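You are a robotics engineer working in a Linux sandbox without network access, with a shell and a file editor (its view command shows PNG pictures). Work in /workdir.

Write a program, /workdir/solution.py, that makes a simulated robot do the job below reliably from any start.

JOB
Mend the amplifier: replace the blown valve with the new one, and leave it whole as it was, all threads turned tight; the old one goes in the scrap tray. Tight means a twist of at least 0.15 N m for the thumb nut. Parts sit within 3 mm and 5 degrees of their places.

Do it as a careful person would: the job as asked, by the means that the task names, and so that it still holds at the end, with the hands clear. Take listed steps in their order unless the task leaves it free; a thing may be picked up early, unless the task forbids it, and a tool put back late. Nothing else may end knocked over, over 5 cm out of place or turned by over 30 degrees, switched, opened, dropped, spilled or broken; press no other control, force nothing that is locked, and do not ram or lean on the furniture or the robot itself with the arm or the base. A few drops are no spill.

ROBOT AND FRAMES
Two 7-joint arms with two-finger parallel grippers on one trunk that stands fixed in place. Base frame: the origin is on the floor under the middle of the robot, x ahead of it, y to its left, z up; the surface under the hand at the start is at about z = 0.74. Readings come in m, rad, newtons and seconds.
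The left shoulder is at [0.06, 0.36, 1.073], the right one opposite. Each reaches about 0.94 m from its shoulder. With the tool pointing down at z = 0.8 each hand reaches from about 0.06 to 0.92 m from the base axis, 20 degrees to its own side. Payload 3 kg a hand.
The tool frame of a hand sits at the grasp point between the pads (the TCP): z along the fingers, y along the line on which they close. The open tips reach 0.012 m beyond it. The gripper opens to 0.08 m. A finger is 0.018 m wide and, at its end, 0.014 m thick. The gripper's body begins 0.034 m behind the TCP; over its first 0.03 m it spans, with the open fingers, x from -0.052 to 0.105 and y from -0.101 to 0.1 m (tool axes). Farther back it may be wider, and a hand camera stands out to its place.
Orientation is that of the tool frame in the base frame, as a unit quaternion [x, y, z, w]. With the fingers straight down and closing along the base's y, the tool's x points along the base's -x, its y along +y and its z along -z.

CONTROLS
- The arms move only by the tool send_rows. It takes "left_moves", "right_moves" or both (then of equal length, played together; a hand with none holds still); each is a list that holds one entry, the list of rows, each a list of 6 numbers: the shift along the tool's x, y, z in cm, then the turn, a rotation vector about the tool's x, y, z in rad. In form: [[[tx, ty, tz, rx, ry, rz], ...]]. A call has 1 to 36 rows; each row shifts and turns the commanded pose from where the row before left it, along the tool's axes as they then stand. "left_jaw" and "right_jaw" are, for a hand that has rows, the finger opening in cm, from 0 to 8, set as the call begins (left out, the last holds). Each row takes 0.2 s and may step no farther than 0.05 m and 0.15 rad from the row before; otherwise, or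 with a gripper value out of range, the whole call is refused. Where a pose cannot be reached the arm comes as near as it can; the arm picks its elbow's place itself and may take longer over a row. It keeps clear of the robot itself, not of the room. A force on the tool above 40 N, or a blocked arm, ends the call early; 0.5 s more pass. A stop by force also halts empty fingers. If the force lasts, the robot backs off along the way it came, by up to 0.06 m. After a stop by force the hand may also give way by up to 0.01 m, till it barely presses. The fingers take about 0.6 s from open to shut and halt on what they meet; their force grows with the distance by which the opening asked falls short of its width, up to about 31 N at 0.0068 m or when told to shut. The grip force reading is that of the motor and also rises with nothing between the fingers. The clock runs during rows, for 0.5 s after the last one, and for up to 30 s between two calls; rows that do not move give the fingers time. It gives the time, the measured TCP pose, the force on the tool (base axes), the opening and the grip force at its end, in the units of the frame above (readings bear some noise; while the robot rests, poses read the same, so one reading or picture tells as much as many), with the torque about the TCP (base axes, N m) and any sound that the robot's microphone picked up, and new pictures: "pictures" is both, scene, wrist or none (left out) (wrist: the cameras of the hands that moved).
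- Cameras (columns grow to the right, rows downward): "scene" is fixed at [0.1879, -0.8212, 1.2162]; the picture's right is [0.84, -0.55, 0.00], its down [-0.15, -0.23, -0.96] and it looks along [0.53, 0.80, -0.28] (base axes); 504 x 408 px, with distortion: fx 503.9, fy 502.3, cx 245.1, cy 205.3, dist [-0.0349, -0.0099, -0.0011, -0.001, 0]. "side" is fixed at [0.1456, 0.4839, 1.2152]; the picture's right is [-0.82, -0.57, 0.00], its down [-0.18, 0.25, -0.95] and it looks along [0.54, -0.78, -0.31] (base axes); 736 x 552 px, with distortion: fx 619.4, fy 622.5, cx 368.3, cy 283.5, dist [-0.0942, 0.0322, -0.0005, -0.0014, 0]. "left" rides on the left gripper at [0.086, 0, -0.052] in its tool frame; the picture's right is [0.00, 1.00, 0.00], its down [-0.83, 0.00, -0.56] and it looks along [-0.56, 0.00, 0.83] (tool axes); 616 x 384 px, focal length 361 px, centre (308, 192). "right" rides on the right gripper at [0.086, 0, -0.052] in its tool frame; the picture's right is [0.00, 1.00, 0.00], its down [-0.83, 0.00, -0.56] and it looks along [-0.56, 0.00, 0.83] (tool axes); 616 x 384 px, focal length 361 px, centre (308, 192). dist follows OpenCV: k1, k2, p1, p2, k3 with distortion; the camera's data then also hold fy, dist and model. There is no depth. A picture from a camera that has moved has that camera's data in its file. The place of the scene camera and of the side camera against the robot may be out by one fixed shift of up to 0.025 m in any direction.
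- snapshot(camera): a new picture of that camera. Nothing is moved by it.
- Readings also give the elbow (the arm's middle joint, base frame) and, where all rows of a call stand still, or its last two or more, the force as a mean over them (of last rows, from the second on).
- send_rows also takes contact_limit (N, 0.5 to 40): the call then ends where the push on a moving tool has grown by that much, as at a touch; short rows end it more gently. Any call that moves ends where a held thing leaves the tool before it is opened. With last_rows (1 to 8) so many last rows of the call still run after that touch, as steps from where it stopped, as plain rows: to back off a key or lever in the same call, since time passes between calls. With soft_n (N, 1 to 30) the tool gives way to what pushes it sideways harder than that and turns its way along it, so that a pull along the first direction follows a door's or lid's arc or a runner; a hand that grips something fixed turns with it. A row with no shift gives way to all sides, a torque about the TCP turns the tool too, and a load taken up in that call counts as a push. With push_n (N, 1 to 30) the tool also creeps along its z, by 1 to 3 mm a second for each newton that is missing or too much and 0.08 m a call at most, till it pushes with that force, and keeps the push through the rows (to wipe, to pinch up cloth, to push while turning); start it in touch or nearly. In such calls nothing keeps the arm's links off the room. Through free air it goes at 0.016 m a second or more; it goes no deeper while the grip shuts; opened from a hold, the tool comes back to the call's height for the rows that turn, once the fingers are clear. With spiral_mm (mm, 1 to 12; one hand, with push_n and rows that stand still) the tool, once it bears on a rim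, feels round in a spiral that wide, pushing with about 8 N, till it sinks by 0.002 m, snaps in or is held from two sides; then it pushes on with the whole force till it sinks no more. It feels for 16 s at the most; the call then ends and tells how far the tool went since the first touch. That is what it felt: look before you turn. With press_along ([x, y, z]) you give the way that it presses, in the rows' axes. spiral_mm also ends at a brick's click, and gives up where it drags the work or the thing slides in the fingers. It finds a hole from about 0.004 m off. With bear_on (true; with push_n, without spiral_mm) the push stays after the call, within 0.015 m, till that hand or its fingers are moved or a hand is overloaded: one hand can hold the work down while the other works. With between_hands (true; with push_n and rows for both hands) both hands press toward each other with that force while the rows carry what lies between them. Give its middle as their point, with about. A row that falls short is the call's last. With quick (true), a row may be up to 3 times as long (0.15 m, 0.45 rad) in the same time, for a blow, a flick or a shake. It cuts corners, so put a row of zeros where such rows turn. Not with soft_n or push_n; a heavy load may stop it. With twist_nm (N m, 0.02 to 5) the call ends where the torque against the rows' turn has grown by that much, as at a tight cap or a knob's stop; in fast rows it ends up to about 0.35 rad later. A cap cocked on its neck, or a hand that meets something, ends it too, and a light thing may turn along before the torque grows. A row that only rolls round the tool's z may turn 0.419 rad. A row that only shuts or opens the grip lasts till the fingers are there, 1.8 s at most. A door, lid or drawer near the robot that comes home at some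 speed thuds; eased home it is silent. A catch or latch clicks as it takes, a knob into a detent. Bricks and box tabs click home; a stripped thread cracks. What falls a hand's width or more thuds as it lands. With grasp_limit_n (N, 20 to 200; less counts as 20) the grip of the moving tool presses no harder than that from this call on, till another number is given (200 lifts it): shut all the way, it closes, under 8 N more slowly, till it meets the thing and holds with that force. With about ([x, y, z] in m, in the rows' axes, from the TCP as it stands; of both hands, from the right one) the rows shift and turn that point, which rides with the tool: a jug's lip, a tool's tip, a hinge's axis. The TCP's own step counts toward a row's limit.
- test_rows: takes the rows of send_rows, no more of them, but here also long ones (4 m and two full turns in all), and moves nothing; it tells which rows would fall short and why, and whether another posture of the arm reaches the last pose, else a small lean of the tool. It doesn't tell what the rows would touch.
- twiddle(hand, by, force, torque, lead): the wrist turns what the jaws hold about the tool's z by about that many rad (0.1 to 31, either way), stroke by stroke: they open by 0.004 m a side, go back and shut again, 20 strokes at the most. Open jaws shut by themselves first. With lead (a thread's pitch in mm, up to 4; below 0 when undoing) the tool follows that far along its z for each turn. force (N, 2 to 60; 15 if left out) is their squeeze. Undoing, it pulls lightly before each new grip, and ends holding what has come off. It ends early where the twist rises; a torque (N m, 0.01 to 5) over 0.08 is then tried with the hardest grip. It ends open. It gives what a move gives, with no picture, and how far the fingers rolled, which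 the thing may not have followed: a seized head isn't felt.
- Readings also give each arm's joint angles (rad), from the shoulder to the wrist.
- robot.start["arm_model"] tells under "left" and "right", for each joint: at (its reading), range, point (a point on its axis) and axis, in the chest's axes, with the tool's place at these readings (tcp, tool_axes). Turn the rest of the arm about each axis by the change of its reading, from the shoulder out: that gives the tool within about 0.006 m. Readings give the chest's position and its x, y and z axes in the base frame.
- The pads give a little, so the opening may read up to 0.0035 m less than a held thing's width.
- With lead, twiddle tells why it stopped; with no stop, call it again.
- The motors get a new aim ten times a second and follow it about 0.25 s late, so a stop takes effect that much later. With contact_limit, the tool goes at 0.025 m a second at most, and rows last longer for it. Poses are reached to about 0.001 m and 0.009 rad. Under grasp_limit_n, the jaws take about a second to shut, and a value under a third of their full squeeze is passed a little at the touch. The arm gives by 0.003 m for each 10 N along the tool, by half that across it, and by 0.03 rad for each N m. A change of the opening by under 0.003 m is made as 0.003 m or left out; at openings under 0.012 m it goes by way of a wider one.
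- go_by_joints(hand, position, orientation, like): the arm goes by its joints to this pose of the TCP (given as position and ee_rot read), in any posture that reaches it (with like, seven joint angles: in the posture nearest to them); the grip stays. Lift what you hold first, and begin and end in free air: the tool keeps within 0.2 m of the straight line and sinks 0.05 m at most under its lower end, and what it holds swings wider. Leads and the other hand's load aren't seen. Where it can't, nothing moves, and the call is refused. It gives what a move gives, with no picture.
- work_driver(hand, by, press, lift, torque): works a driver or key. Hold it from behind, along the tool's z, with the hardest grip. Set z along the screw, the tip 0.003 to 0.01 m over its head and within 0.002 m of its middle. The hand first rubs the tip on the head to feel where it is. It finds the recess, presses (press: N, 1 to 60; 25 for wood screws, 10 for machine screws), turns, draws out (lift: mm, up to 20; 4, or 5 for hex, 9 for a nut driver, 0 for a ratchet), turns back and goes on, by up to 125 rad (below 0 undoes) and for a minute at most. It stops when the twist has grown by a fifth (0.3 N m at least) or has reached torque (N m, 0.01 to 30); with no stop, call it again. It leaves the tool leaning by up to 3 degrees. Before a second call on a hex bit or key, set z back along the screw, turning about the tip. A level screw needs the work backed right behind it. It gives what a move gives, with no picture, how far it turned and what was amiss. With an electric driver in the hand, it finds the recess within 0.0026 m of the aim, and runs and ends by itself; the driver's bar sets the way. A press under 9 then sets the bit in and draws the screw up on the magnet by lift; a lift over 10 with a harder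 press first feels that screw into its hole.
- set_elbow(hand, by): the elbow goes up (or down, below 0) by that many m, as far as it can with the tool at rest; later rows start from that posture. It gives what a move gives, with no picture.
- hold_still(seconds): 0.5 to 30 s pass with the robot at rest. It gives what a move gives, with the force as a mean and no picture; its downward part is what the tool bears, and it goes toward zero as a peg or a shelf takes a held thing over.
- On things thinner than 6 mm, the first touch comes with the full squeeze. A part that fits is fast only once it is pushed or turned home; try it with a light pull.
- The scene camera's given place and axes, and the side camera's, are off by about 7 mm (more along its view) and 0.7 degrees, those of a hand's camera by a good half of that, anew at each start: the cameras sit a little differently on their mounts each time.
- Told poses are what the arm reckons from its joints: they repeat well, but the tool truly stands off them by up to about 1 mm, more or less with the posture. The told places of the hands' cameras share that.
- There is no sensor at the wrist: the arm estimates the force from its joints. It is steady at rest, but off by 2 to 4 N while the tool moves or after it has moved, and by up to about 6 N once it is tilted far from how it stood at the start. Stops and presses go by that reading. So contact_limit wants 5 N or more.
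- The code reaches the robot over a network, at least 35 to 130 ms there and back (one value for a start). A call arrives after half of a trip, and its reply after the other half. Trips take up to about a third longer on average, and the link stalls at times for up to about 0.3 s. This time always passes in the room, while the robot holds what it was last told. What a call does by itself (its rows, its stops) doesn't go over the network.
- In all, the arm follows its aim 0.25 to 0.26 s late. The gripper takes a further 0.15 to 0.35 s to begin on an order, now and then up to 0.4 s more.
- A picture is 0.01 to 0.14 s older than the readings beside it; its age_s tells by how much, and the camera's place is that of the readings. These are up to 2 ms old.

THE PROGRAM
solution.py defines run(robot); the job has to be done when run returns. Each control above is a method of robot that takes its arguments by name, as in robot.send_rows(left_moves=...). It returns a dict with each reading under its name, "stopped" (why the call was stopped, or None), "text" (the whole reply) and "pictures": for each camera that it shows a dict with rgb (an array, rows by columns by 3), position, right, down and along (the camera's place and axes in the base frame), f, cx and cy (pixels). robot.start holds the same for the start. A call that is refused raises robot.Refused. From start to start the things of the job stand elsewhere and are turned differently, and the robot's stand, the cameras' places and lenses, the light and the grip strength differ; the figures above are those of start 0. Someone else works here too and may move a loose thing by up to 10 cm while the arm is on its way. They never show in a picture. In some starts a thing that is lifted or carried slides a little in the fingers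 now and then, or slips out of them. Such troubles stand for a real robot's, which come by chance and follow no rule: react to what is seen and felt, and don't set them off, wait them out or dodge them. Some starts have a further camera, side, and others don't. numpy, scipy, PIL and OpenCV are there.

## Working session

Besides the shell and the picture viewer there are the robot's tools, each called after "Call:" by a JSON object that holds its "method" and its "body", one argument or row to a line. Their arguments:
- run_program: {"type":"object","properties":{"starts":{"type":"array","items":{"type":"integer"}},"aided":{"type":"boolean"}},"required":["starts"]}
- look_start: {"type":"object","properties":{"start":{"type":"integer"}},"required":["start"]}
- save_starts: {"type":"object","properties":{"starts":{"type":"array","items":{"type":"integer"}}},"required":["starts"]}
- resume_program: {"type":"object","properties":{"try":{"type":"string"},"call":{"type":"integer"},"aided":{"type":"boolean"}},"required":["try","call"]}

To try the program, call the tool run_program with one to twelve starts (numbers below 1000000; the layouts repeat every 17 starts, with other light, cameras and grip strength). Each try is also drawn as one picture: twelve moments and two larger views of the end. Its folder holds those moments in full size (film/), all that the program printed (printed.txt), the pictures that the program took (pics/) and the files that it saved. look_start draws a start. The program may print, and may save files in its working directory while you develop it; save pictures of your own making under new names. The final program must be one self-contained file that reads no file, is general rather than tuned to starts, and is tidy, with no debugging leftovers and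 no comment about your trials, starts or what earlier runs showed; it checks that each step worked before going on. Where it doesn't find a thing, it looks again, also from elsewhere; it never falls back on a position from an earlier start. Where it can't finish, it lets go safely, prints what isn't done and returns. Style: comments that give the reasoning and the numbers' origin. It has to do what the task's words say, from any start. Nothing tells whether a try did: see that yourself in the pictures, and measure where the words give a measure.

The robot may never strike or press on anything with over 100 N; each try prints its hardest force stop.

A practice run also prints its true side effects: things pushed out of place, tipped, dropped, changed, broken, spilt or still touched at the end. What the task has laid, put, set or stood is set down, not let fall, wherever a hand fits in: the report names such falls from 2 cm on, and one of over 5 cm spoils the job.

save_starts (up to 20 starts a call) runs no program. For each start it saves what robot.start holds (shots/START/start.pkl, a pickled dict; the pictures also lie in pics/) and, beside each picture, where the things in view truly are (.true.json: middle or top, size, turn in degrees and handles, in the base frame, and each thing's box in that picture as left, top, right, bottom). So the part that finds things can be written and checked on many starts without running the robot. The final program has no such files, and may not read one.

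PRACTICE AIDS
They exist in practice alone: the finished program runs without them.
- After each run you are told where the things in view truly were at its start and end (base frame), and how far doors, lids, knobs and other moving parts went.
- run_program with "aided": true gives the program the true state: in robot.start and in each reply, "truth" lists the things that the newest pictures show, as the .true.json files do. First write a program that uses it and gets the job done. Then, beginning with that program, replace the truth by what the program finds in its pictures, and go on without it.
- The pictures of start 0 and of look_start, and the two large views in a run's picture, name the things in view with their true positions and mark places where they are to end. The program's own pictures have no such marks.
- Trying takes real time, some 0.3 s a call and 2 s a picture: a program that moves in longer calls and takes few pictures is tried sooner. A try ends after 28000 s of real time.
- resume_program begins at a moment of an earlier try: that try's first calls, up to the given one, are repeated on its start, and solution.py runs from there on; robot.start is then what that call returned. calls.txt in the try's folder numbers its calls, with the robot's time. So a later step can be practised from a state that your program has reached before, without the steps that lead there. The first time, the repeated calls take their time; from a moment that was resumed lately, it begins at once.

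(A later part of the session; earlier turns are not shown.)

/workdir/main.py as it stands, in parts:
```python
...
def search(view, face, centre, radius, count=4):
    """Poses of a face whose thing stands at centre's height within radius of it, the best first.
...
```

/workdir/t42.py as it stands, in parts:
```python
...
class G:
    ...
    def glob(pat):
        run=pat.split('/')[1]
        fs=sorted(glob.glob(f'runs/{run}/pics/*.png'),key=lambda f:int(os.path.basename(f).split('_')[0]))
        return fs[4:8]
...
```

```bash
cd /workdir && sed -n 1400,1907p main.py
```

```text
        ways = (rz(k * PI / 12) @ (length, 0, 0) for length in (0.045, 0.07, 0.1, 0.15) for k in range(24))
        return self.drag(hand, part, start(part.top * UP), filter(suits, ways), points)

    @staticmethod
    def drag(hand, part, top, ways, points):
        """Wipe a part along, by the first of the ways that is free for the shut fingers on this point of its top.

        Their rubber holds it better than the bench does.
        """
        points = points[(points[:, 2] > part.pose.p[2] + 0.002) & (np.hypot(*(points - top).T[:2]) < 0.4)]
        # A hand that leans away from a tall thing presses with its tips' lower edge; the leans end
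        # where the camera (-0.5) or the plug (0.7) is 1 cm over the bench.
        presses = [tool(top, yaw, lean) @ Pose((0.009 * np.sign(lean) + x, 0, -0.012))
                   for lean in (0, -0.25, 0.35, -0.5, 0.7) for x in (0, -0.005, 0.005)
                   for yaw in hand.easy_yaw(top) + np.array(sorted(range(-10, 11), key=abs)) * PI / 12]
        presses = [press for press in presses if hand.clearance(press, 0, points) > 0.002]
        for way, press in ((way, press) for way in ways for press in presses):
            if all(hand.clearance(press.shifted(share * way), 0, points) > 0.002 for share in (1, 0.75, 0.5, 0.25)):
                hand.travel(press.raised(0.04), jaw=0, exact=True)
                if hand.lower(press, 0.004, limit=7) < 0.012:  # a sloping top is met early
                    rows = [[0] * 6] * 6 + hand.line(hand.aim, hand.aim.shifted(way), 0.006)  # the push builds up first
                    hand.send(rows, push_n=7, press_along=(-UP @ hand.aim.R).tolist())
                    part.pose = part.pose.shifted(way)
                hand.move(hand.aim.raised(0.05), 0.015)
                return True
        return False

    def grip_across(self, hand, part, grip):
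        """Take the nut anew from the side: the pads centre it to 0.3 mm, a picture along them only to 1.5 mm."""
        grip = grip.turned(PI / 2)
        if self.grip_room(hand, part.pose @ grip, part, self.obstacles(part)) < 0.004:
            return True
        self.release(hand, part, part.pose)
        self.hover(hand, part, grip)
        return self.close_on(hand, part, grip)

    def turn_over(self, giver, part):
        """Right a nut that is held boss up: the other hand takes it from its far side and stands it on the bench.

        The hands meet level and crosswise, midway between the shoulders, over the amplifier's
        front, and so high that the wrists (0.11 m thick) clear all that stands there.
        """
        taker = next(hand for hand in self.hands if hand is not giver)
        part.spot = self.free_spot(part, taker)
        meeting = np.array([self.amp.p[0] - 0.15, 0, BENCH + 0.35])
        starts = {hand: tool(meeting + [0, 0.22 * hand.side, 0], yaw) for hand, yaw in zip(self.hands, (0, PI / 2))}
        level = {hand: Pose(meeting, turn([-hand.side * PI / 2, 0, 0]) @ starts[hand].R) for hand in self.hands}
        self.carry(giver, starts[giver])
        taker.travel(starts[taker], jaw=part.jaw)
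        try:
            for hand in (giver, taker):
                hand.move(level[hand].ahead(-0.06 * (hand is taker)), exact=True)
            self.check_hold(giver, part)
            grip = Pose((giver.pose @ part.held).p, level[taker].R)
            taker.move(grip.ahead(-0.03), 0.01, exact=True)
            taker.send(taker.line(taker.aim, grip, 0.004), contact_limit=8)
            if abs(taker.grip(0) - part.width) > 0.003:
                taker.grip(part.jaw)
                raise Trouble(f"the other hand did not get hold of the {part.name}")
            giver.load, self.active, part.face = None, taker, NUT
            giver.grip(part.jaw)
            self.note_hold(taker, part, taker.pose @ part.grips[0].inv())
        finally:
            for hand in sorted(self.hands, key=lambda hand: bool(hand.load)):
                hand.move(hand.aim.ahead(-0.06), 0.015)
                hand.move(starts[hand])
        self.set_down(self.use(taker), part)

    def take_off_seat(self, hand, part):
        part.pose = Pose(hand.amp(part.seat.p), part.pose.R)
        grip = self.choose_grip(hand, part, part.pose)
        self.hover(hand, part, grip)
        if not self.close_on(hand, part, grip):
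            raise Trouble(f"could not take hold of the {part.name}")
        self.lift(hand, part)

    @staticmethod
    def hover(hand, part, grip):
        hand.travel(part.pose @ grip.level(part.top + 0.04), jaw=part.jaw)

    def close_on(self, hand, part, grip):
        """From just above the part: go down, shut the fingers, and tell whether they hold it."""
        grip = part.pose @ grip
        hand.move(grip.level(hand.aim.p[2]), jaw=part.jaw, exact=True)
        high = hand.lower(grip, step=0.008, limit=8)
        if high < 0.003 and abs(hand.grip(0) - part.width) < 0.003:
            # The pads have drawn it to their middle.
            part.pose = Pose(hand.pose(hand.pose.inv()(part.pose.p) * [1, 0, 1]), part.pose.R)
            return True
        if high > part.top:  # something unknown is under an end of the gripper, so it is to come another way
            ends = hand.pose([(0, 0.09, -0.034), (0, -0.09, -0.034), (0.09, 0, -0.034)])
            self.clutter = np.vstack([self.clutter, ends])
        hand.grip(part.jaw)
        hand.move(hand.aim.raised(0.05), 0.015)
        return False

    def note_hold(self, hand, part, pose):
        """Look how a part that has just been gripped, at about this pose, sits in the fingers."""
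        view = hand.look()
        # One picture cannot tell a shift along the pads from one in height: a nut's height is the less sure.
        play = (0, 0, 0.002, 0, 0, 0) if part in self.nuts else (0.003, 0.001, 0, 0, 0, 0.02)
        part.held = hand.pose.inv() @ fit([view], part.edges, hand.pose, play, hand.pose.inv() @ pose, (12, 6, 3, 2))
        part.first_held, part.first_seen = part.held, self.seen_in_hand(view, hand, part)
        hand.load, part.pose, part.seated = part, None, False

    def lift(self, hand, part):
        """Raise the gripped part: slowly while it is on a stud or in a hole."""
        stood, seated, z = part.pose, part.seated, hand.pose.p[2]
        self.note_hold(hand, part, stood)
        hand.send(hand.line(hand.aim, hand.aim.raised(0.014), 0.002))
        if hand.pose.p[2] - z < 0.008:
            hand.send(hand.line(hand.aim, hand.aim.level(z), 0.002))
            self.release(hand, part, stood, seated)
            raise Trouble(f"the {part.name} does not come up")
        hand.move(hand.aim.level(z + part.clear), 0.015)

    @staticmethod
    def seen_in_hand(view, hand, part, slides=(0,)):
        """A part that hangs from the pads can only slide down; of fits that are about as good, the nearest counts."""
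        play = 0.0002, 0.0005, 0.004, 0.01, 0.01, 0.01
        fits = [fit([view], part.edges, hand.pose.ahead(z), play, part.held, (6, 3, 2)) for z in slides]
        best = max(fits, key=lambda pose: pose.support - 10 * np.linalg.norm(pose.p - hand.pose(part.held.p)))
        pose = hand.pose.inv() @ best
        pose.support = best.support
        return pose

    def check_hold(self, hand, part):
        """Look how the part sits by now, and tell whether that is plain; the model's own errors cancel out."""
        seen = self.seen_in_hand(hand.look(past_load=False), hand, part, 0.002 * np.arange(-1, 9))
        part.held = seen @ part.first_seen.inv() @ part.first_held
        return seen.support > 0.5 * part.first_seen.support

    @staticmethod
    def release(hand, part, pose, seated=False):
        hand.load, part.pose, part.seated = None, pose, seated
        hand.grip(part.jaw)
        hand.move(hand.aim.raised(0.045), 0.015)

    def put_aside(self, part):
        self.set_down(self.take(part, part.spot), part)

    def set_down(self, hand, part):
        """Stand the held part on its spot, and see that it stands there."""
        try:
            grip = part.spot @ self.choose_grip(hand, part, part.spot)
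            spot = part.spot.turned(grip.yaw - (part.spot @ part.held.inv()).yaw)
            self.carry(hand, (spot @ part.held.inv()).raised(0.03))
            self.check_hold(hand, part)
            goal = spot @ part.held.inv()
            if hand.lower(goal.raised(0.018), step=0.008, limit=10) > 0.005 or hand.lower(goal, 0.008) > 0.01:
                raise Trouble(f"something lies where the {part.name} was to wait")
        except Trouble:  # the next attempt is made elsewhere
            self.bare &= self.distances(part.spot.p[None]) > 0.04
            part.spot = self.free_spot(part, hand)
            raise
        self.release(hand, part, spot)
        if not self.sight(hand.look(), part, 0.012):
            self.locate(hand, part, goal.yaw)

    def bring_over_seat(self, hand, part, height):
        """Hold the part this high over its seat; gives the tool's pose with the part seated."""
        seat = hand.amp @ part.seat
        if part in self.nuts:
            seat = seat.turned(hand.easy_yaw(seat.p) - (seat @ part.held.inv()).yaw)
        self.carry(hand, (seat @ part.held.inv()).raised(max(height + 0.01, part.clear)))
        self.check_hold(hand, part)
        goal = seat @ part.held.inv()
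        if part.clear > height + 0.02:
            hand.move(goal.raised(part.clear))
            if hand.lower(goal.raised(height + 0.004), step=0.01, limit=8) > 0.01:
                raise Trouble(f"the {part.name} meets something on its way down")
            self.check_hold(hand, part)
            goal = seat @ part.held.inv()
        hand.move(goal.raised(height), 0.01, exact=True)
        return goal

    def put_back(self, part):
        """The retainer or the cage, over its studs and down to its seat."""
        hand = self.take(part, self.amp @ part.seat)
        for _ in range(2):
            goal = self.bring_over_seat(hand, part, 0.014)
            high = hand.lower(goal, 0.005)
            if high > 0.003:  # it rests on the tip of a stud
                hand.push(6, spiral_mm=3)
                high = hand.lower(Pose(at(hand.aim.p, goal.p[2]), hand.aim.R), 0.005)
            if high < 0.003:
                return self.release(hand, part, hand.amp @ part.seat, seated=True)
            hand.move(hand.aim.raised(0.015), 0.005)
        raise Trouble(f"the {part.name} does not go down onto its seat")

    # -- threads

    def straddle(self, hand, part):
        """Bring the open fingers round a nut on its stud."""
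        part.pose = (hand.amp @ part.seat).raised(part.risen)
        for swing in (0, 1.2, -1.2):
            grip = tool(part.pose(NUT.height * UP), hand.easy_yaw(part.pose.p) + swing)
            hand.travel(grip.raised(0.045), jaw=part.jaw, exact=True)
            view = hand.look()
            if self.sight(view, part, 0.01) or nut_is_there(view, part.pose):
                break
        else:
            part.lost = part.risen >= THREAD  # if it only rested there, it may have fallen off
            raise Trouble(f"the {part.name} is not on its stud")
        if hand.lower(grip, step=0.008, limit=8) > 0.003:
            raise Trouble(f"the fingers do not get round the {part.name}")

    @staticmethod
    def regrip(hand, part, way):
        """Open, wind the wrist back for a stroke that does up (way 1) or undoes (-1), and shut."""
        hand.grip(part.jaw)
        top = hand.amp(part.seat.p) + (part.risen + NUT.height) * UP
        hand.send(hand.line(hand.aim, tool(top, hand.aim.yaw), 0.005), free=True)
        # The left arm's last joint counts the other way round.
        wind = -hand.side * (WRIST_MIDDLE - hand.read("joint angles")[6]) - way * STROKE / 2
        hand.send(hand.rolls(wind) or [[0] * 6], free=True)
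        if abs(hand.grip(0) - part.width) > 0.003:
            raise Trouble(f"the {part.name} is not between the fingers")

    @staticmethod
    def stroke(hand, part, way):
        """Turn the gripped nut and follow it along its thread."""
        risen = np.clip(part.risen - way * STROKE / (2 * PI) * PITCH, 0, THREAD + 0.0005)
        half = hand.rolls(way * STROKE / 2)
        if hand.send(half + [[0, 0, 100 * (part.risen - risen), 0, 0, 0]] + half)["stopped"]:
            raise Trouble(f"the hand met something while it turned the {part.name}")
        part.risen = risen

    @staticmethod
    def comes_away(hand):
        """Pull by 3 mm, which is 10 N on a thing that is fast."""
        z = hand.pose.p[2]
        hand.shift(0.003)
        if hand.pose.p[2] - z < 0.0013:
            hand.shift(-0.003)
            return False
        hand.shift(0.002)
        if hand.pose.p[2] - z > 0.003:
            return True
        hand.shift(-0.005)
        return False

    def unscrew(self, hand, part):
        self.straddle(hand, part)
        for _ in range(16):  # twice what the thread takes
            self.regrip(hand, part, -1)
            self.stroke(hand, part, -1)
            if part.risen > 0.7 * THREAD and self.comes_away(hand):
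                part.pose, part.seated = Pose(at(part.pose.p, hand.pose.p[2] - NUT.height)), False
                return self.lift(hand, part)
        raise Trouble(f"the {part.name} does not come off")

    def put_on_stud(self, hand, part):
        """Bring the nut down over its stud's plain tip, till it rests on the thread."""
        rest = (hand.amp @ part.seat).raised(THREAD)
        for _ in range(2):
            goal = self.bring_over_seat(hand, part, 0.014).raised(THREAD)
            high = hand.lower(goal, 0.003, step=0.001)
            if high > 0.002:  # it stands on the stud's tip
                hand.push(6, spiral_mm=3)
                high = hand.pose.p[2] - goal.p[2]
            if abs(high) < 0.002:
                break
            hand.move(hand.aim.raised(0.012), 0.005)
        else:
            raise Trouble(f"the {part.name} does not go onto its stud")
        if not self.check_hold(hand, part) or abs(hand.pose(part.held.p)[2] - rest.p[2]) > 0.002:
            raise Trouble(f"the stud has pushed the {part.name} aside")
        hand.load, part.pose, part.seated, part.risen = None, rest, True, THREAD

    def start_thread(self, hand, part):
        """Turn the nut till a pull does not lift it."""
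        for _ in range(4):
            self.regrip(hand, part, 1)
            hand.shift(-0.0015)  # some 5 N, to make the thread catch
            self.stroke(hand, part, 1)
            hand.shift(0.0015)
            if not self.comes_away(hand):
                return
            hand.shift(-0.005)
            part.risen = THREAD
        part.seated = False  # it is to be taken up and put on anew
        raise Trouble(f"the thread of the {part.name} does not catch")

    def do_up(self, part):
        seat = self.amp @ part.seat
        hand = self.hand_for(part, seat)
        if part.seated:
            self.straddle(hand, part)
        else:
            self.put_on_stud(self.take(part, seat), part)
        if part.risen >= THREAD:
            self.start_thread(hand, part)
        for _ in range(4):
            for _ in range(1 + math.ceil(part.risen / PITCH * 2 * PI / STROKE)):  # the thread, and a stroke more
                self.regrip(hand, part, 1)
                self.stroke(hand, part, 1)
            hand.grip(part.jaw)
            hand.move(tool(hand.amp(part.seat(NUT.height * UP)), hand.easy_yaw(seat.p)))
            reply = hand.call("twiddle", hand=hand.name, by=2, force=30, torque=0.16, lead=1000 * PITCH)
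            hand.aim = hand.pose
            if "twist" in (reply["stopped"] or ""):
                break
        else:
            self.doubts.append(f"tighten the {part.name} (it was not felt to get tight)")
        # The wrist feels a twist only to about 0.1 N m. In the hardest grip the pads slide over the
        # knurls at 0.25 N m or more, so a last stroke leaves the seated nut tight and cannot strip it.
        self.regrip(hand, part, 1)
        self.stroke(hand, part, 1)
        self.release(hand, part, seat, seated=True)

    # -- valves

    def pick_blown(self):
        """The leaflet says that the valve with the white top is the blown one."""
        hand = self.use(self.nearest(self.amp.p))
        stands = (0, 0.2), (0.5, 0.2), (-0.5, 0.2)
        for view in self.views(hand, hand.amp((0, 0, VALVE_SEAT + DOME[2])), hand.amp.yaw, stands):
            light = [dome_light(view, hand.amp @ part.seat) for part in (self.old, self.good)]
            if max(light) > 1.6 * min(light):
                if light[1] > light[0]:
                    self.old.seat, self.good.seat = self.good.seat, self.old.seat
                self.old.pose, self.good.pose = hand.amp @ self.old.seat, hand.amp @ self.good.seat
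                self.spare.seat = self.old.seat
                return
        raise Trouble("neither valve has a whiter top than the other")

    def laying_poses(self, hand, part):
        """Tool poses that have a valve aslant with its foot on the tray's floor, the best first.

        The gripper is too thick to lay it flat. At 48 degrees it still clears the rim by 6 mm,
        and the valve's middle, 32 mm from its base's edge, is only 18 mm above where it will lie.
        """
        tray, points, lean = self.tray.pose, np.vstack([self.obstacles(self.tray), self.clutter]), math.radians(48)
        middle = tray((0, 0, TRAY_FLOOR + 0.032 * math.cos(lean) + BASE_R * math.sin(lean)))
        outward = hand.bearing(tray.p)
        poses = []
        for swing in np.radians(np.arange(0, 360, 15)):
            way = tray.yaw + swing
            pose = tool((0, 0, 0), way + PI, lean)
            pose.p = middle + rz(way) @ [0.012, 0, 0] - pose(part.held((0, 0, 0.046)))  # it settles backward
            room = min(0.062 - 0.032 * abs(math.cos(swing)), 0.052 - 0.032 * abs(math.sin(swing))) - BASE_R
            gap = hand.clearance(pose, part.jaw, points)
            if gap > 0.005:
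                poses.append((min(gap, 0.025) + room - 0.012 * abs(wrap(way - outward)), pose))
        return [pose for _, pose in sorted(poses, key=lambda x: -x[0])]

    def scrap_old(self):
        if not self.active.load:
            self.locate(self.use(self.nearest(self.tray.pose.p)), self.tray, 0)
        self.lay_in_tray(self.take(self.old, self.tray.pose), self.old)

    def lay_in_tray(self, hand, part):
        self.check_hold(hand, part)
        self.locate(hand, self.tray, hand.easy_yaw(self.tray.pose.p) - 1.5 * hand.side)
        allowed = 0.008
        for pose in self.laying_poses(hand, part):
            upright, above = tool(at(pose.p, BENCH + 0.3), pose.yaw), pose.raised(0.14)
            hand.travel(upright)
            if not hand.in_reach(hand.line(hand.aim, above, 0.045) + hand.line(above, pose, 0.045)):
                continue
            hand.move(above)
            hand.lower(pose.raised(0.09), step=0.01, limit=8)
            there = tray_is_there(hand.look(), self.tray.pose)
            if there:
                hand.lower(pose.raised(0.015), step=0.01, limit=8)
            down = there and hand.lower(pose, 0.01) < allowed
            if down:
                hand.load = None
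                hand.grip(part.jaw)
            hand.move(above, 0.025)
            hand.move(upright)
            if down:
                return
            if not there:
                raise Trouble("the tray has been moved")
            allowed = min(allowed + 0.006, 0.02)
        raise Trouble(f"the {part.name} does not get down to the tray's floor")

    def check_tray(self):
        """A valve that lies in the tray hides over a quarter of its red floor."""
        hand = self.use(self.nearest(self.tray.pose.p))
        self.locate(hand, self.tray, hand.easy_yaw(self.tray.pose.p))
        view = hand.look()
        if view.sample(red(view), view.project(self.tray.pose(block(0.1, 0.08, 0) + TRAY_FLOOR * UP))).mean() > 0.88:
            self.doubts.append("lay the blown valve in the tray (it is not to be seen there)")

    def read_mark(self, hand, part):
        """Give the valve's pose the yaw of its mark, read at last from straight in front of it."""
        base, yaw = part.pose((0, 0, 0.025)), hand.amp.yaw
        for _ in range(3):
            for view in self.views(hand, base, yaw, [(swing, 0.22) for swing in (0, 1.3, -1.3, 2.6, -2.6)]):
                pose = upright_valve(view, part.pose)
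                mark = mark_yaw(view, pose) if pose.support > 0.4 else None
                if mark is not None:
                    break
            else:
                break
            part.pose, yaw = Pose(pose.p, rz(mark)), mark
            if abs(wrap(mark - hand.aim.yaw)) < 0.35:
                return
        raise Trouble(f"the mark of the {part.name} is not to be seen")

    def push_home(self, hand):
        """Push harder step by step till the pins snap in, or at last hold against a pull."""
        if any("snap" in hand.push(force)["text"] for force in (12, 18, 24, 30)):
            hand.push(1, 1.0)
            return True
        reply = hand.send(hand.line(hand.aim, hand.aim.raised(-0.014), 0.002), contact_limit=34)
        hand.push(1, 2.0)
        return "snap" in reply["text"] or not self.comes_away(hand)

    def plug_in(self, hand, part):
        for _ in range(2):
            goal = self.bring_over_seat(hand, part, 0.02)
            high = hand.lower(goal, 0.002)
            if high > 0.005:  # the spigot stands on the socket
                hand.push(8, spiral_mm=4)
                high = hand.pose.p[2] - goal.p[2]
            if high < 0.005 and self.push_home(hand):
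                return self.release(hand, part, hand.amp @ part.seat, seated=True)
            hand.move(hand.aim.level(goal.p[2] + 0.022), 0.004)
        raise Trouble(f"the {part.name} does not go home")

    def fit_spare(self):
        """The key lets the valve in up to 12 degrees askew; 5 are allowed, so over 3 it is set anew."""
        part = self.spare
        for allowed in np.radians([3, 3, 5]):
            if not part.seated or abs(wrap(part.pose.yaw - self.amp.yaw)) > allowed:
                self.plug_in(self.take(part, self.amp @ part.seat), part)
            self.read_mark(self.active, part)
            if abs(wrap(part.pose.yaw - self.amp.yaw)) < allowed:
                return
        raise Trouble(f"the mark of the {part.name} does not face the front")

    # -- all of it

    def steps(self):
        return [("find the parts", self.prepare),
                *((f"take off the {part.name}", functools.partial(self.put_aside, part))
                  for part in (*self.cage_nuts, self.cage, self.retainer_nut, self.retainer)),
                ("tell which valve is blown", self.pick_blown),
                ("lay the blown valve in the tray", self.scrap_old),
                ("see that it lies there", self.check_tray),
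                ("fit the new valve", self.fit_spare),
                ("put the retainer back", functools.partial(self.put_back, self.retainer)),
                ("do up the retainer's nut", functools.partial(self.do_up, self.retainer_nut)),
                ("put the cage back", functools.partial(self.put_back, self.cage)),
                *((f"do up the {part.name}", functools.partial(self.do_up, part)) for part in self.cage_nuts)]

    def back_off(self):
        """Get the working hand out of whatever it was at."""
        hand = self.active
        hand.aim = hand.pose
        if not hand.load:
            hand.grip(min(max(hand.read("opening") + 0.015, 0.04), 0.08))
        hand.send(hand.line(hand.aim, hand.aim.raised(0.05), 0.01), free=True)
        return hand

    def attempt(self, step):
        """A step goes on from the state that it finds, so after a mishap it is just taken up again."""
        mishap = None
        for _ in range(TRIES):
            try:
                if mishap:
                    print(f"Trying again: {mishap}.")
                    hand = self.back_off()
                    if not isinstance(mishap, Slipped):
                        if hand.load and hand.load.spot:  # a fresh grip may help, and the view is freed
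                            self.set_down(hand, hand.load)
                        self.follow_amp(hand)
                return step()
            except self.failures as failure:
                mishap = failure
        raise mishap

    def let_go_safely(self):
        """Put down what is still held: on its spot, or a valve in the tray, where it cannot roll away."""
        hand = self.active
        for _ in range(3):
            with contextlib.suppress(*self.failures):
                if self.back_off().load:
                    (self.set_down if hand.load.spot else self.lay_in_tray)(hand, hand.load)
        if hand.load:  # failing that, on whatever is below, but not in mid-air
            if hand.send(hand.line(hand.aim, hand.aim.level(BENCH), 0.01), contact_limit=8)["stopped"]:
                self.release(hand, hand.load, hand.pose @ hand.load.held)

    def stand_clear(self):
        for hand in self.hands:
            with contextlib.suppress(*self.failures):  # on its way the hand has first gone up
                hand.travel(hand.rest)


def run(robot):
    job = Job(robot)
    steps = job.steps()
    try:
        while steps:
            job.attempt(steps[0][1])
            del steps[0]
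    except job.failures as failure:
        print(f"Stopped: {failure}.")
        with contextlib.suppress(*job.failures):
            job.let_go_safely()
    job.stand_clear()
    undone = "; ".join(job.doubts + [name for name, _ in steps])
    print(f"Not done: {undone}." if undone else "The new valve is in, and the amplifier is closed and tight.")
```

```bash
cd /workdir && ls runs | tail -80 | tr '\n' ' '; echo; cat wrap.py | head -120; ls runs/056_start224
```

```text
031_start10 031_start11 031_start2 031_start3 031_start4 031_start5 031_start6 031_start7 031_start8 031_start9 032_start0 032_start1 032_start10 032_start12 032_start13 032_start16 032_start3 032_start4 032_start5 032_start6 032_start7 032_start8 033_start0 034_start0 035_start0 036_start16 037_start5 038_start3 039_start4 040_start3 041_start3 042_start200 042_start201 042_start202 042_start203 042_start204 042_start205 042_start206 042_start207 042_start208 042_start209 042_start210 042_start211 043_start200 044_start201 045_start201 046_start212 046_start213 046_start214 046_start215 046_start216 046_start217 046_start218 046_start219 046_start220 046_start221 046_start222 046_start223 047_start213 048_start222 049_start213 050_start222 051_start9 052_start11 053_start12 054_start11 055_start12 056_start224 056_start225 056_start226 056_start227 056_start228 056_start229 056_start230 056_start231 056_start232 056_start233 056_start234 056_start235 057_start232 
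"""dev only: logs calls, saves pictures and truth"""
import sys,pickle,traceback,inspect,time,math
import numpy as np, cv2
import main
DROP=0
class Proxy:
    def __init__(s,robot):
        s.r=robot; s.start=robot.start; s.Refused=robot.Refused; s.n=0; s.log=open('log.txt','w',buffering=1); s.job=None; s.truth=[]; s.t=0; s.calls=0; s.q=None; s.k=0; s.dropped=-1; s.rng=np.random.default_rng(int(1e6*abs(robot.start['left_position'][0]*robot.start['right_position'][1]))+int(time.time())%1000)
    def where(s):
        out=[]; f=sys._getframe(2)
        while f:
            if f.f_code.co_filename.endswith('main.py') and f.f_code.co_name not in('call','send','run','<lambda>','<genexpr>'): out.append(f.f_code.co_name)
            f=f.f_back
        return '>'.join(out[::-1])
    def drop(s,name,w,kw):
        "stress test: let go of the load in mid-carry"
        if not DROP or name!='send_rows' or not('carry' in w or w.endswith('lift>move')) or s.dropped==s.k: return
        h='left' if 'left_moves' in kw else 'right'; hh=[x for x in s.job.hands if x.name==h][0]; part=hh.load; rows=kw[h+'_moves'][0]
        if not part or not part.face or len(rows)<2 or s.rng.random()>DROP*(0.4 if 'lift' in w else 1)*(0.3 if part.name=='cage' else 1): return
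        s.dropped=s.k; k=int(s.rng.integers(0,len(rows))); go=lambda r,**o:s.r.send_rows(**{h+'_moves':[r]},**o)
        if k: go(rows[:k]); s.calls+=1
        go(rows[k:k+3],**{h+'_jaw':100*part.width+0.5}); s.calls+=1
        rep=dict(go([[0]*6],**{h+'_jaw':0})); rep['stopped']='the held thing left the tool'
        T=[t for t in rep.get('truth') or [] if t['name']==kind(part)]
        print('    DROP',part.name,rep[h+'_position'],w[-22:],[(t['centre'],t['tilt']) for t in T],file=s.log)
        return rep
    def __getattr__(s,name):
        def f(**kw):
            s.calls+=1; w=s.where()
            try: rep=s.drop(name,w,kw) or getattr(s.r,name)(**kw)
            except s.Refused as x: print(f'#{s.calls} REFUSED',w,name,x,kw.get('position'),file=s.log); raise
            if name=='test_rows':
                if 'every row' not in rep['text']: print(f'#{s.calls} REACH',w,rep['text'][:200],file=s.log)
                return rep
            s.t=rep.get('t',s.t)
            if name=='snapshot':
                cam=kw['camera']; p=dict(rep['pictures'][cam]); s.truth=rep.get('truth') or []
                p['png']=cv2.imencode('.png',p.pop('rgb'))[1]; p['truth']=s.truth; p['where']=w; p['t']=s.t; p['call']=s.calls
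                if cam in('left','right'):
                    h=[h for h in s.job.hands if h.name==cam][0]
                    p.update(tcp=h.pose.p,R=h.pose.R,opening=h.read('opening'),hand=cam,mount=h.mount,load=h.load and h.load.name,held=h.load and (h.load.held.p,h.load.held.R),amp=h.amp and (h.amp.p,h.amp.R))
                fn=f"p{s.n:03d}_{cam}_{'-'.join(w.split('>')[:-1][-2:])}.pkl"; s.n+=1
                pickle.dump(p,open(fn,'wb')); print(f'#{s.calls} t={s.t:.0f} PIC {fn}',file=s.log)
                return rep
            h=kw.get('hand') or ('left' if 'left_moves' in kw else 'right'); g=lambda k:rep.get(f'{h}_{k}')
            P=main.Pose(g('position'),main.Rotation.from_quat(g('ee_rot')).as_matrix())
            ex=' | '.join(l for l in rep['text'].split('\n') if not l.startswith(('left','right','chest','t:','stops so')))
            ex=ex.replace("the force on the tool changed by as much as was asked; the commanded pose now lies on the row's line, as far along as the tool got",'touch')
            o=' '.join(f"{k.split('_')[-1] if 'jaw' in k else k}={round(v,2) if isinstance(v,float) else v}" for k,v in kw.items() if not k.endswith('moves') and k!='hand')
            print(f"#{s.calls} t={s.t:.0f} {h[0]} {w} {o or ''} p={g('position')} yaw={P.yaw:.3f} q7={g('joint angles')[6]:.2f} q={','.join(f'{x:.1f}' for x in g('joint angles')[:6])} el={g('elbow')[2]:.2f} F={g('ft_force')} Tz={g('torque')[2]} o={g('opening')} g={g('finger_force')} {ex[:300]}",file=s.log)
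            if 'do_up' in w and (name=='twiddle' or w.endswith('stroke')):
                T=[t for t in rep.get('truth') or [] if t['name']=='thumb nut']
                if T: t=min(T,key=lambda t:np.linalg.norm(t['centre']-P.p)); print('    NUT',t['centre'],t['yaw'],t['tilt'],file=s.log)
            hh=[x for x in s.job.hands if x.name==h][0]; part=hh.load
            T=[t for t in rep.get('truth') or [] if part and t['name']==kind(part)]
            if T:
                t=min(T,key=lambda t:np.linalg.norm(t['centre']-P.p)); q=P.inv()(np.array(t['centre']))*1e3; tilt=t['tilt']-math.degrees(P.tilt)
                if s.q is None or s.q[0] is not getattr(part,"first_held",part): s.q=(getattr(part,"first_held",part),q,tilt)
                elif np.linalg.norm(q-s.q[1])>2.2 or abs(tilt-s.q[2])>2.5:
                    print(f'    SLID {part.name} #{s.calls} {w[-40:]} z={P.p[2]:.3f} d={(q-s.q[1]).round(1).tolist()} tilt {s.q[2]:.0f}->{tilt:.0f} o={g("opening")}',file=s.log); s.q=(getattr(part,"first_held",part),q,tilt)
            return rep
        return f
KIND={'nut':'thumb nut','cage':'valve cage','retainer':'valve retainer','blown valve':'blown valve','new valve':'valve','scrap tray':'scrap tray'}
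def kind(part): return KIND['nut' if part.name.endswith('nut') else part.name]
def compare(px,part,pose):
    hz={'thumb nut':.007,'valve cage':.0745,'valve retainer':.004,'valve':.046,'blown valve':.046,'scrap tray':.0175}[kind(part)]
    c=pose((0,0,hz)); T=[t for t in px.truth if t['name']==kind(part)]
    out=f'{part.name} at {c.round(4).tolist()} yaw {math.degrees(pose.yaw):.1f} tilt {math.degrees(pose.tilt):.1f}'
    if T:
        t=min(T,key=lambda t:np.linalg.norm(t['centre']-c)); out+=f" ERR {((c-t['centre'])*1e3).round(1).tolist()} yaw {main.wrap(math.degrees(pose.yaw)-t['yaw']-90,360):.1f} truetilt {t['tilt']}"
    return out
def attach(px):
    J=main.Job; say=lambda *a:print('   ',*a,file=px.log)
    def after(name,fn):
        if not hasattr(J,name): return
        raw=J.__dict__[name]; st=isinstance(raw,staticmethod); old=raw.__func__ if st else raw
        def new(*a,**k):
            r=old(*a,**k)
            try: fn(r,*(a if st else a[1:]),**k)
            except Exception: traceback.print_exc(file=px.log)
            return r
        setattr(J,name,staticmethod(new) if st else new)
    init=J.__init__
    def newinit(s,robot): px.job=s; init(s,robot)
    J.__init__=newinit
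    after('sight',lambda r,view,part,*a,**k:say('SIGHT',compare(px,part,r)+(' UPTURNED' if part.face is main.UPTURNED else '') if r else f'{part.name} none; truth '+str([(t['centre'],t['tilt']) for t in px.truth if t['name']==kind(part)])))
    def held(tag):
        def f(r,hand,part,*a,**k):
            d=part.held@part.first_held.inv()
            say(tag,r,compare(px,part,hand.pose@part.held),f'sup0 {part.first_seen.support:.2f} slid',(d.p*1e3).round(1).tolist(),np.degrees(main.Pose().turn_to(d)).round(1).tolist())
        return f
    sih=J.__dict__['seen_in_hand'].__func__
    def newsih(view,hand,part,*a):
        r=sih(view,hand,part,*a)
        if not hand.load: say('HOLD',compare(px,part,hand.pose@part.held),f'sup0 {r.support:.2f}')
        return r
    J.seen_in_hand=staticmethod(newsih)
    after('check_tray',lambda r:say('NOTE tray',px.job.doubts,[(t['centre'],t['tilt']) for t in px.truth if t['name'] in('blown valve','scrap tray')]))
    after('see_panel',lambda r,hand:say('PANEL',r and (((hand.amp.inv()@r).p*1e3).round(1).tolist(),round(math.degrees(r.yaw-hand.amp.yaw),2),round(float(r.support),2),round(float(r.score),2))))
    after('check_hold',held('CHECK'))
    after('find_fallen',lambda r,hand,part:say('FALLEN',compare(px,part,part.pose)))
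    after('read_mark',lambda r,hand,part:say('MARK',compare(px,part,part.pose)))
    after('calibrate',lambda r,hand:say('CAL',hand.name,(hand.mount*1e3).round(1).tolist(),hand.amp.p.round(4).tolist(),round(math.degrees(hand.amp.yaw),2),[t['centre'] for t in px.truth if t['name']=='valve cage']))
    after('free_spot',lambda r,part,*a:say('SPOT',part.name,r.p.round(3).tolist(),round(r.yaw,2)))
    oldatt=J.attempt
    def attempt(s,step):
        C=lambda p:p and main.Pose(p.p,p.R)
        st=dict(hands=[dict(mount=h.mount,amp=C(h.amp),panel=C(h.panel)) for h in s.hands],job=dict(amp=C(s.amp),bare=s.bare,inland=s.inland,clutter=s.clutter),
                parts=[dict(pose=C(p.pose),seat=C(p.seat),spot=C(p.spot),seated=p.seated,risen=p.risen,lost=p.lost) for p in s.parts],active=s.hands.index(s.active),k=px.k)
        pickle.dump(st,open(f'state{px.k:02d}.st','wb')); say('STEP',px.k,s.steps()[px.k%15][0],'after call',px.calls); px.k+=1
        return oldatt(s,step)
    J.attempt=attempt
    oldinit=Exception.__init__
    def tinit(s,*a): oldinit(s,*a); say('TROUBLE',*a)
    main.Trouble.__init__=main.Slipped.__init__=tinit
def resume(robot,path,patch=None,n=99):
    "go on from a saved step"
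    st=pickle.load(open(path,'rb')); init=main.Job.__init__; steps=main.Job.steps; first=[True]
    def newinit(s,robot):
        init(s,robot); s.__dict__.update(st['job']); s.active=s.hands[st['active']]; robot.k=st['k']
calls.txt
film
film.png
pics
printed.txt
solution.py
state01.st
```

```bash
cd /workdir && grep -l 'put_back>lower' runs/*/log.txt | tr '\n' ' '; echo; grep -h 'put_back>lower' runs/*/log.txt | head -12 | cut -c1-330; echo; grep -h 'put_on_stud>lower' runs/*/log.txt | head -8 | cut -c1-330
```

```text
runs/022_start1/log.txt runs/022_start3/log.txt runs/022_start4/log.txt runs/022_start7/log.txt runs/026_start1/log.txt runs/026_start10/log.txt runs/026_start11/log.txt runs/026_start12/log.txt runs/026_start13/log.txt runs/026_start15/log.txt runs/026_start3/log.txt runs/026_start5/log.txt runs/026_start8/log.txt runs/026_start9/log.txt runs/030_start100/log.txt runs/030_start101/log.txt runs/030_start102/log.txt runs/030_start103/log.txt runs/030_start104/log.txt runs/030_start105/log.txt runs/030_start106/log.txt runs/030_start107/log.txt runs/030_start108/log.txt runs/030_start109/log.txt runs/030_start110/log.txt runs/030_start111/log.txt runs/031_start10/log.txt runs/031_start4/log.txt runs/031_start7/log.txt runs/031_start8/log.txt runs/032_start1/log.txt runs/032_start10/log.txt runs/032_start13/log.txt runs/032_start16/log.txt runs/032_start4/log.txt runs/032_start6/log.txt runs/032_start7/log.txt runs/032_start8/log.txt runs/041_start3/log.txt 
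#552 t=749 l attempt>put_back>lower contact_limit=6 p=[0.6556, 0.0048, 0.8924] yaw=-1.569 q7=-0.48 el=1.17 F=[0.2, 0.2, 1.2] Tz=0.01 o=0.0335 g=35.1 stopped in row 10 (left hand): touch
#674 t=939 l attempt>put_back>lower contact_limit=6 p=[0.6563, 0.0034, 0.9293] yaw=-1.579 q7=-0.49 el=1.17 F=[-0.4, 0.6, -3.0] Tz=0.02 o=0.014 g=35.4 stopped in row 10 (left hand): touch
#474 t=661 r attempt>put_back>lower contact_limit=6 p=[0.7561, -0.1456, 0.8919] yaw=1.568 q7=-1.59 el=1.22 F=[-1.3, 0.5, 1.4] Tz=0.05 o=0.0336 g=38.6 stopped in row 10 (right hand): touch
#628 t=869 r attempt>put_back>lower contact_limit=6 p=[0.7067, -0.1941, 0.8922] yaw=1.571 q7=-0.99 el=1.27 F=[-1.0, 0.6, -2.2] Tz=0.07 o=0.0337 g=35.6 stopped in row 10 (right hand): touch
#526 t=752 r attempt>put_back>lower contact_limit=6 p=[0.6561, -0.1457, 0.9067] yaw=1.574 q7=-1.21 el=1.32 F=[-1.0, 0.1, -0.9] Tz=-0.23 o=0.0335 g=29.1 stopped in row 3 (right hand): touch
#527 t=754 r attempt>put_back>lower  p=[0.6564, -0.1458, 0.9087] yaw=1.574 q7=-1.21 el=1.32 F=[-0.4, 0.8, 0.4] Tz=-0.19 o=0.0335 g=28.9 
#528 t=756 r attempt>put_back>lower contact_limit=6 p=[0.6561, -0.1455, 0.8924] yaw=1.574 q7=-1.21 el=1.32 F=[1.1, 0.5, 1.9] Tz=0.15 o=0.0335 g=29.3 stopped in row 11 (right hand): touch
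#654 t=974 r attempt>put_back>lower contact_limit=6 p=[0.6561, -0.1444, 0.9303] yaw=1.579 q7=-1.14 el=1.33 F=[-2.8, -0.1, -1.6] Tz=0.0 o=0.014 g=29.3 stopped in row 10 (right hand): touch
#582 t=835 l attempt>put_back>lower contact_limit=6 p=[0.6569, 0.0053, 0.892] yaw=-1.568 q7=-1.04 q=0.6,0.6,-0.0,1.6,0.0,0.9 el=1.28 F=[0.0, 0.3, 0.5] Tz=0.03 o=0.0335 g=35.0 stopped in row 10 (left hand): touch
#724 t=1056 l attempt>put_back>lower contact_limit=6 p=[0.6561, 0.0039, 0.9309] yaw=-1.585 q7=-1.22 q=0.9,0.6,-0.4,1.6,0.3,1.0 el=1.28 F=[0.7, 1.4, -2.3] Tz=0.12 o=0.014 g=35.1 stopped in row 10 (left hand): touch
#548 t=811 l attempt>put_back>lower contact_limit=6 p=[0.6564, 0.0059, 0.8922] yaw=-1.568 q7=-1.01 q=0.5,0.6,0.1,1.6,-0.0,0.9 el=1.28 F=[0.1, -1.8, 0.1] Tz=0.01 o=0.0335 g=45.1 stopped in row 10 (left hand): touch
#760 t=1199 l attempt>put_back>lower contact_limit=6 p=[0.6557, 0.0052, 0.93] yaw=-1.579 q7=-1.09 q=0.6,0.6,-0.1,1.6,0.1,0.9 el=1.29 F=[0.9, -2.3, -1.0] Tz=-0.07 o=0.0139 g=45.3 stopped in row 10 (left hand): touch

#1019 t=1497 l attempt>do_up>put_on_stud>lower contact_limit=6 p=[0.6559, -0.0962, 0.9344] yaw=-1.436 q7=-0.68 q=0.5,0.8,0.3,1.2,-0.2,1.1 el=1.23 F=[0.1, -0.5, 0.4] Tz=-0.01 o=0.024 g=34.7 stopped in row 10 (left hand): touch
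#1126 t=1671 l attempt>do_up>put_on_stud>lower contact_limit=6 p=[0.6563, 0.1054, 0.9342] yaw=-1.188 q7=-0.73 q=0.3,0.5,0.2,1.8,-0.1,0.9 el=1.32 F=[0.3, 0.1, 0.6] Tz=-0.01 o=0.024 g=35.5 stopped in row 10 (left hand): touch
#923 t=1346 l attempt>do_up>put_on_stud>lower contact_limit=6 p=[0.6563, 0.0051, 0.908] yaw=-1.323 q7=-0.41 q=-0.1,0.8,0.9,1.6,-0.7,1.1 el=1.24 F=[1.1, -1.9, -3.6] Tz=-0.24 o=0.0236 g=45.1 stopped in row 9 (left hand): touch
#1073 t=1587 r attempt>do_up>put_on_stud>lower contact_limit=6 p=[0.6568, -0.0955, 0.938] yaw=1.204 q7=-0.77 q=0.4,0.5,0.1,1.8,-0.0,0.9 el=1.32 F=[-2.2, 0.7, 0.5] Tz=-0.08 o=0.0236 g=45.1 stopped in row 10 (right hand): touch
#1074 t=1588 r attempt>do_up>put_on_stud>lower  p=[0.6573, -0.0958, 0.9403] yaw=1.204 q7=-0.78 q=0.4,0.5,0.1,1.8,-0.0,0.9 el=1.32 F=[-1.4, 1.2, -0.1] Tz=-0.07 o=0.0236 g=44.7 
#1075 t=1590 r attempt>do_up>put_on_stud>lower contact_limit=6 p=[0.6566, -0.0954, 0.9381] yaw=1.204 q7=-0.77 q=0.4,0.5,0.1,1.8,-0.0,0.9 el=1.32 F=[-1.9, 0.8, 0.4] Tz=0.02 o=0.0236 g=45.3 stopped in row 6 (right hand): touch
#1076 t=1592 r attempt>do_up>put_on_stud>lower  p=[0.6567, -0.0956, 0.94] yaw=1.204 q7=-0.77 q=0.4,0.5,0.1,1.8,-0.0,0.9 el=1.32 F=[-1.5, 0.9, -0.3] Tz=-0.04 o=0.0236 g=45.0 
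#1187 t=1785 l attempt>do_up>put_on_stud>lower contact_limit=6 p=[0.6559, 0.1067, 0.9343] yaw=-1.191 q7=-1.10 q=1.1,0.6,-0.8,1.8,0.5,1.0 el=1.30 F=[0.7, -1.2, 0.5] Tz=0.15 o=0.0241 g=44.7 stopped in row 11 (left hand): touch
```

```bash
cd /workdir && python - <<'E'
import glob,re,collections
import numpy as np
for key in ('put_back>lower','put_on_stud>lower'):
    rows=collections.defaultdict(list)
    for f in sorted(glob.glob('runs/0[23-5]*/log.txt')):
        if f.startswith('runs/057'): continue
        for l in open(f):
            if key+' contact_limit' in l:
                z=float(re.search(r' p=\[[^,]*, [^,]*, ([^\]]*)\]',l).group(1)); o=float(re.search(r' o=([\d.]+)',l).group(1))
                kind='ret' if o>0.03 else 'cage' if o<0.02 else ('nutR' if z<0.922 else 'nutC')
                rows[kind,'touch' in l].append((z,f[5:-8]))
    for k,v in sorted(rows.items()):
        z=np.array([a for a,_ in v]); print(key,k,len(v),np.percentile(z,[0,5,25,50,75,95,100]).round(4), v if not k[1] else '')
E
```

```text
put_back>lower ('cage', True) 42 [0.9292 0.9293 0.9298 0.9304 0.9402 0.943  0.9434] 
put_back>lower ('ret', False) 1 [0.8924 0.8924 0.8924 0.8924 0.8924 0.8924 0.8924] [(0.8924, '032_start13')]
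put_back>lower ('ret', True) 49 [0.8912 0.8917 0.892  0.8923 0.8926 0.9067 0.9069] 
put_on_stud>lower ('nutC', True) 14 [0.934  0.9341 0.9344 0.935  0.9368 0.938  0.9381] 
put_on_stud>lower ('nutR', True) 7 [0.9076 0.9077 0.9078 0.9079 0.908  0.9084 0.9085] 
```

```bash
cd /workdir && sed -n 117,160p wrap.py; echo ------; cat stub_rim.py; echo ------; cat stub_toppled.py; echo -----; cat ed.py; cat rep.sh; cat replay.py | head -60
```

```text
    "go on from a saved step"
    st=pickle.load(open(path,'rb')); init=main.Job.__init__; steps=main.Job.steps; first=[True]
    def newinit(s,robot):
        init(s,robot); s.__dict__.update(st['job']); s.active=s.hands[st['active']]; robot.k=st['k']
        for o,d in zip(s.hands+s.parts,st['hands']+st['parts']): o.__dict__.update(d)
        if patch: patch(s)
    def newsteps(s):
        k=st['k'] if first[0] else 0; m=n if first[0] else 99; first[0]=False; return steps(s)[k:k+m]
    main.Job.__init__=newinit; main.Job.steps=newsteps; run(robot)
def run(robot):
    px=Proxy(robot); attach(px); t0=time.process_time()
    try: main.run(px)
    except Exception: traceback.print_exc(file=px.log); print(traceback.format_exc()[-300:])
    print(f'cpu {time.process_time()-t0:.0f}',file=px.log)
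    try:
        for c in('scene',): px.snapshot(camera=c)
    except Exception: pass
------
import sys; sys.path.insert(0,'/workdir')
import wrap, main, numpy as np, pickle
def run(robot):
    st=pickle.load(open('/workdir/runs/056_start232/state01.st','rb')); st['k']=13; pickle.dump(st,open('s.st','wb'))
    print(robot.start['right_position'],robot.start['right_opening'])
    def patch(j):
        j.active=j.hands[1]; r,l=j.cage_nuts
        l.seated=False; l.pose=l.spot; j.old.pose=None; j.old.seated=False; j.spare.pose=j.amp@j.old.seat; j.spare.seated=True
        r.seated=False; r.lost=True; r.pose=main.Pose(np.array(robot.start['right_position'])-[0,0,0.014])
    wrap.resume(robot,'s.st',patch,1)
------
import sys; sys.path.insert(0,'/workdir')
import wrap, main, numpy as np
CASES=[('046_start222',3,'left',(0.44,0.49),3),('031_start9',3,'right',(0.603,0.057),3),('031_start11',3,'right',(0.3695,0.2299),3),('032_start12',3,'left',(0.5061,0.2687),3)]
def run(robot):
    def off(c): return main.apart(robot.start[c[2]+'_position'],c[3])
    name,k,h,_,i=min(CASES,key=off); print(name,robot.start[h+'_position'])
    def patch(j):
        j.active=j.hands[h=='right']; p=j.parts[i]; p.seated=False; p.lost=True
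        p.pose=main.Pose(main.at(robot.start[h+'_position'],0.96))
    wrap.resume(robot,f'/workdir/runs/{name}/state{k:02d}.st',patch,1)
-----
class Ed:
    def __init__(s,f='main.py'): s.f=f; s.s=open(f).read()
    def rep(s,a,b,n=1):
        assert s.s.count(a)==n,(a,s.s.count(a)); s.s=s.s.replace(a,b)
    def between(s,a,b,new):
        "replace from the start of a up to (not including) b"
        assert s.s.count(a)==1,(a,s.s.count(a)); i=s.s.index(a); j=s.s.index(b,i+len(a)); s.s=s.s[:i]+new+s.s[j:]
    def save(s): compile(s.s,s.f,'exec'); open(s.f,'w').write(s.s)
#!/bin/bash
# rep.sh RUN : troubles of each start
for d in $(ls -d runs/$1_start* | sort -V); do echo "== ${d#runs/} $(grep -c '^#' $d/log.txt) calls"; grep -E "^    (DROP|TROUBLE|SLID|FALLEN|NOTE)|none;|REFUSED|CHECK False|passed its limit|crack|Error|heard: (thud|[^sp])" $d/log.txt | sed -E 's/ (yaw=|q7=|q=|el=|Tz=|g=)[^ ]*//g; s/; the commanded.*//; s/ \(the readings.*//' | cut -c1-${2:-210} | head -${3:-14}; done
"dev: rebuild the state after prepare() from an unaided run's pictures"
import sys,json,glob,pickle,itertools,numpy as np,cv2
import main; from main import *
run=sys.argv[1]
fs=sorted(glob.glob(f'runs/{run}/pics/*.png'),key=lambda f:int(f.split('/')[-1].split('_')[0])); fs=[f for f in fs if not f.split('/')[-1].startswith('000_')]
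CAM=Pose(CAMERA,np.array([[0,1,0],[-0.83,0,-0.5577],[-0.5577,0,0.83]]).T)
class R:
    class Refused(Exception): pass
    start={f'{h}_{k}':v for h in('left','right') for k,v in (('position',[0.3,0,1.1]),('ee_rot',[0,1,0,0]),('opening',0.08))}
    n=0
    def snapshot(s,camera):
        f=fs[s.n]; s.n+=1; assert camera in f,(camera,f)
        p=json.load(open(f[:-4]+'.json')); p['rgb']=cv2.imread(f)[:,:,::-1]
        t=Pose(p['position'],np.array([p[k] for k in('right','down','along')]).T)@CAM.inv()
        off=np.linalg.norm(t.p-s.goal.p)
        if off>0.01: print('differs',f,off)
        return {'pictures':{camera:p},camera+'_position':t.p,camera+'_ee_rot':Rotation.from_matrix(t.R).as_quat()}
r=R()
def travel(s,goal,*a,**k):
    s.aim=goal; s.readings[s.name+'_position']=goal.p; r.goal=goal
Hand.travel=travel
j=Job(r); j.prepare(); print('pictures used',r.n,fs[r.n-1])
C=lambda p:p and Pose(p.p,p.R)
st=dict(hands=[dict(mount=h.mount,amp=C(h.amp),panel=C(h.panel)) for h in j.hands],job=dict(amp=C(j.amp),bare=j.bare,inland=j.inland,clutter=j.clutter),
    parts=[dict(pose=C(p.pose),seat=C(p.seat),spot=C(p.spot),seated=p.seated,risen=p.risen,lost=p.lost) for p in j.parts],active=j.hands.index(j.active),k=1)
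pickle.dump(st,open(f'runs/{run}/state01.st','wb'))
for h in j.hands: print(h.name,(h.mount*1e3).round(1),h.amp and h.amp.p)
for p in j.parts: print(p.name,p.pose and p.pose.p.round(3),p.spot and (p.spot.p.round(3),round(p.spot.yaw,2)))
```

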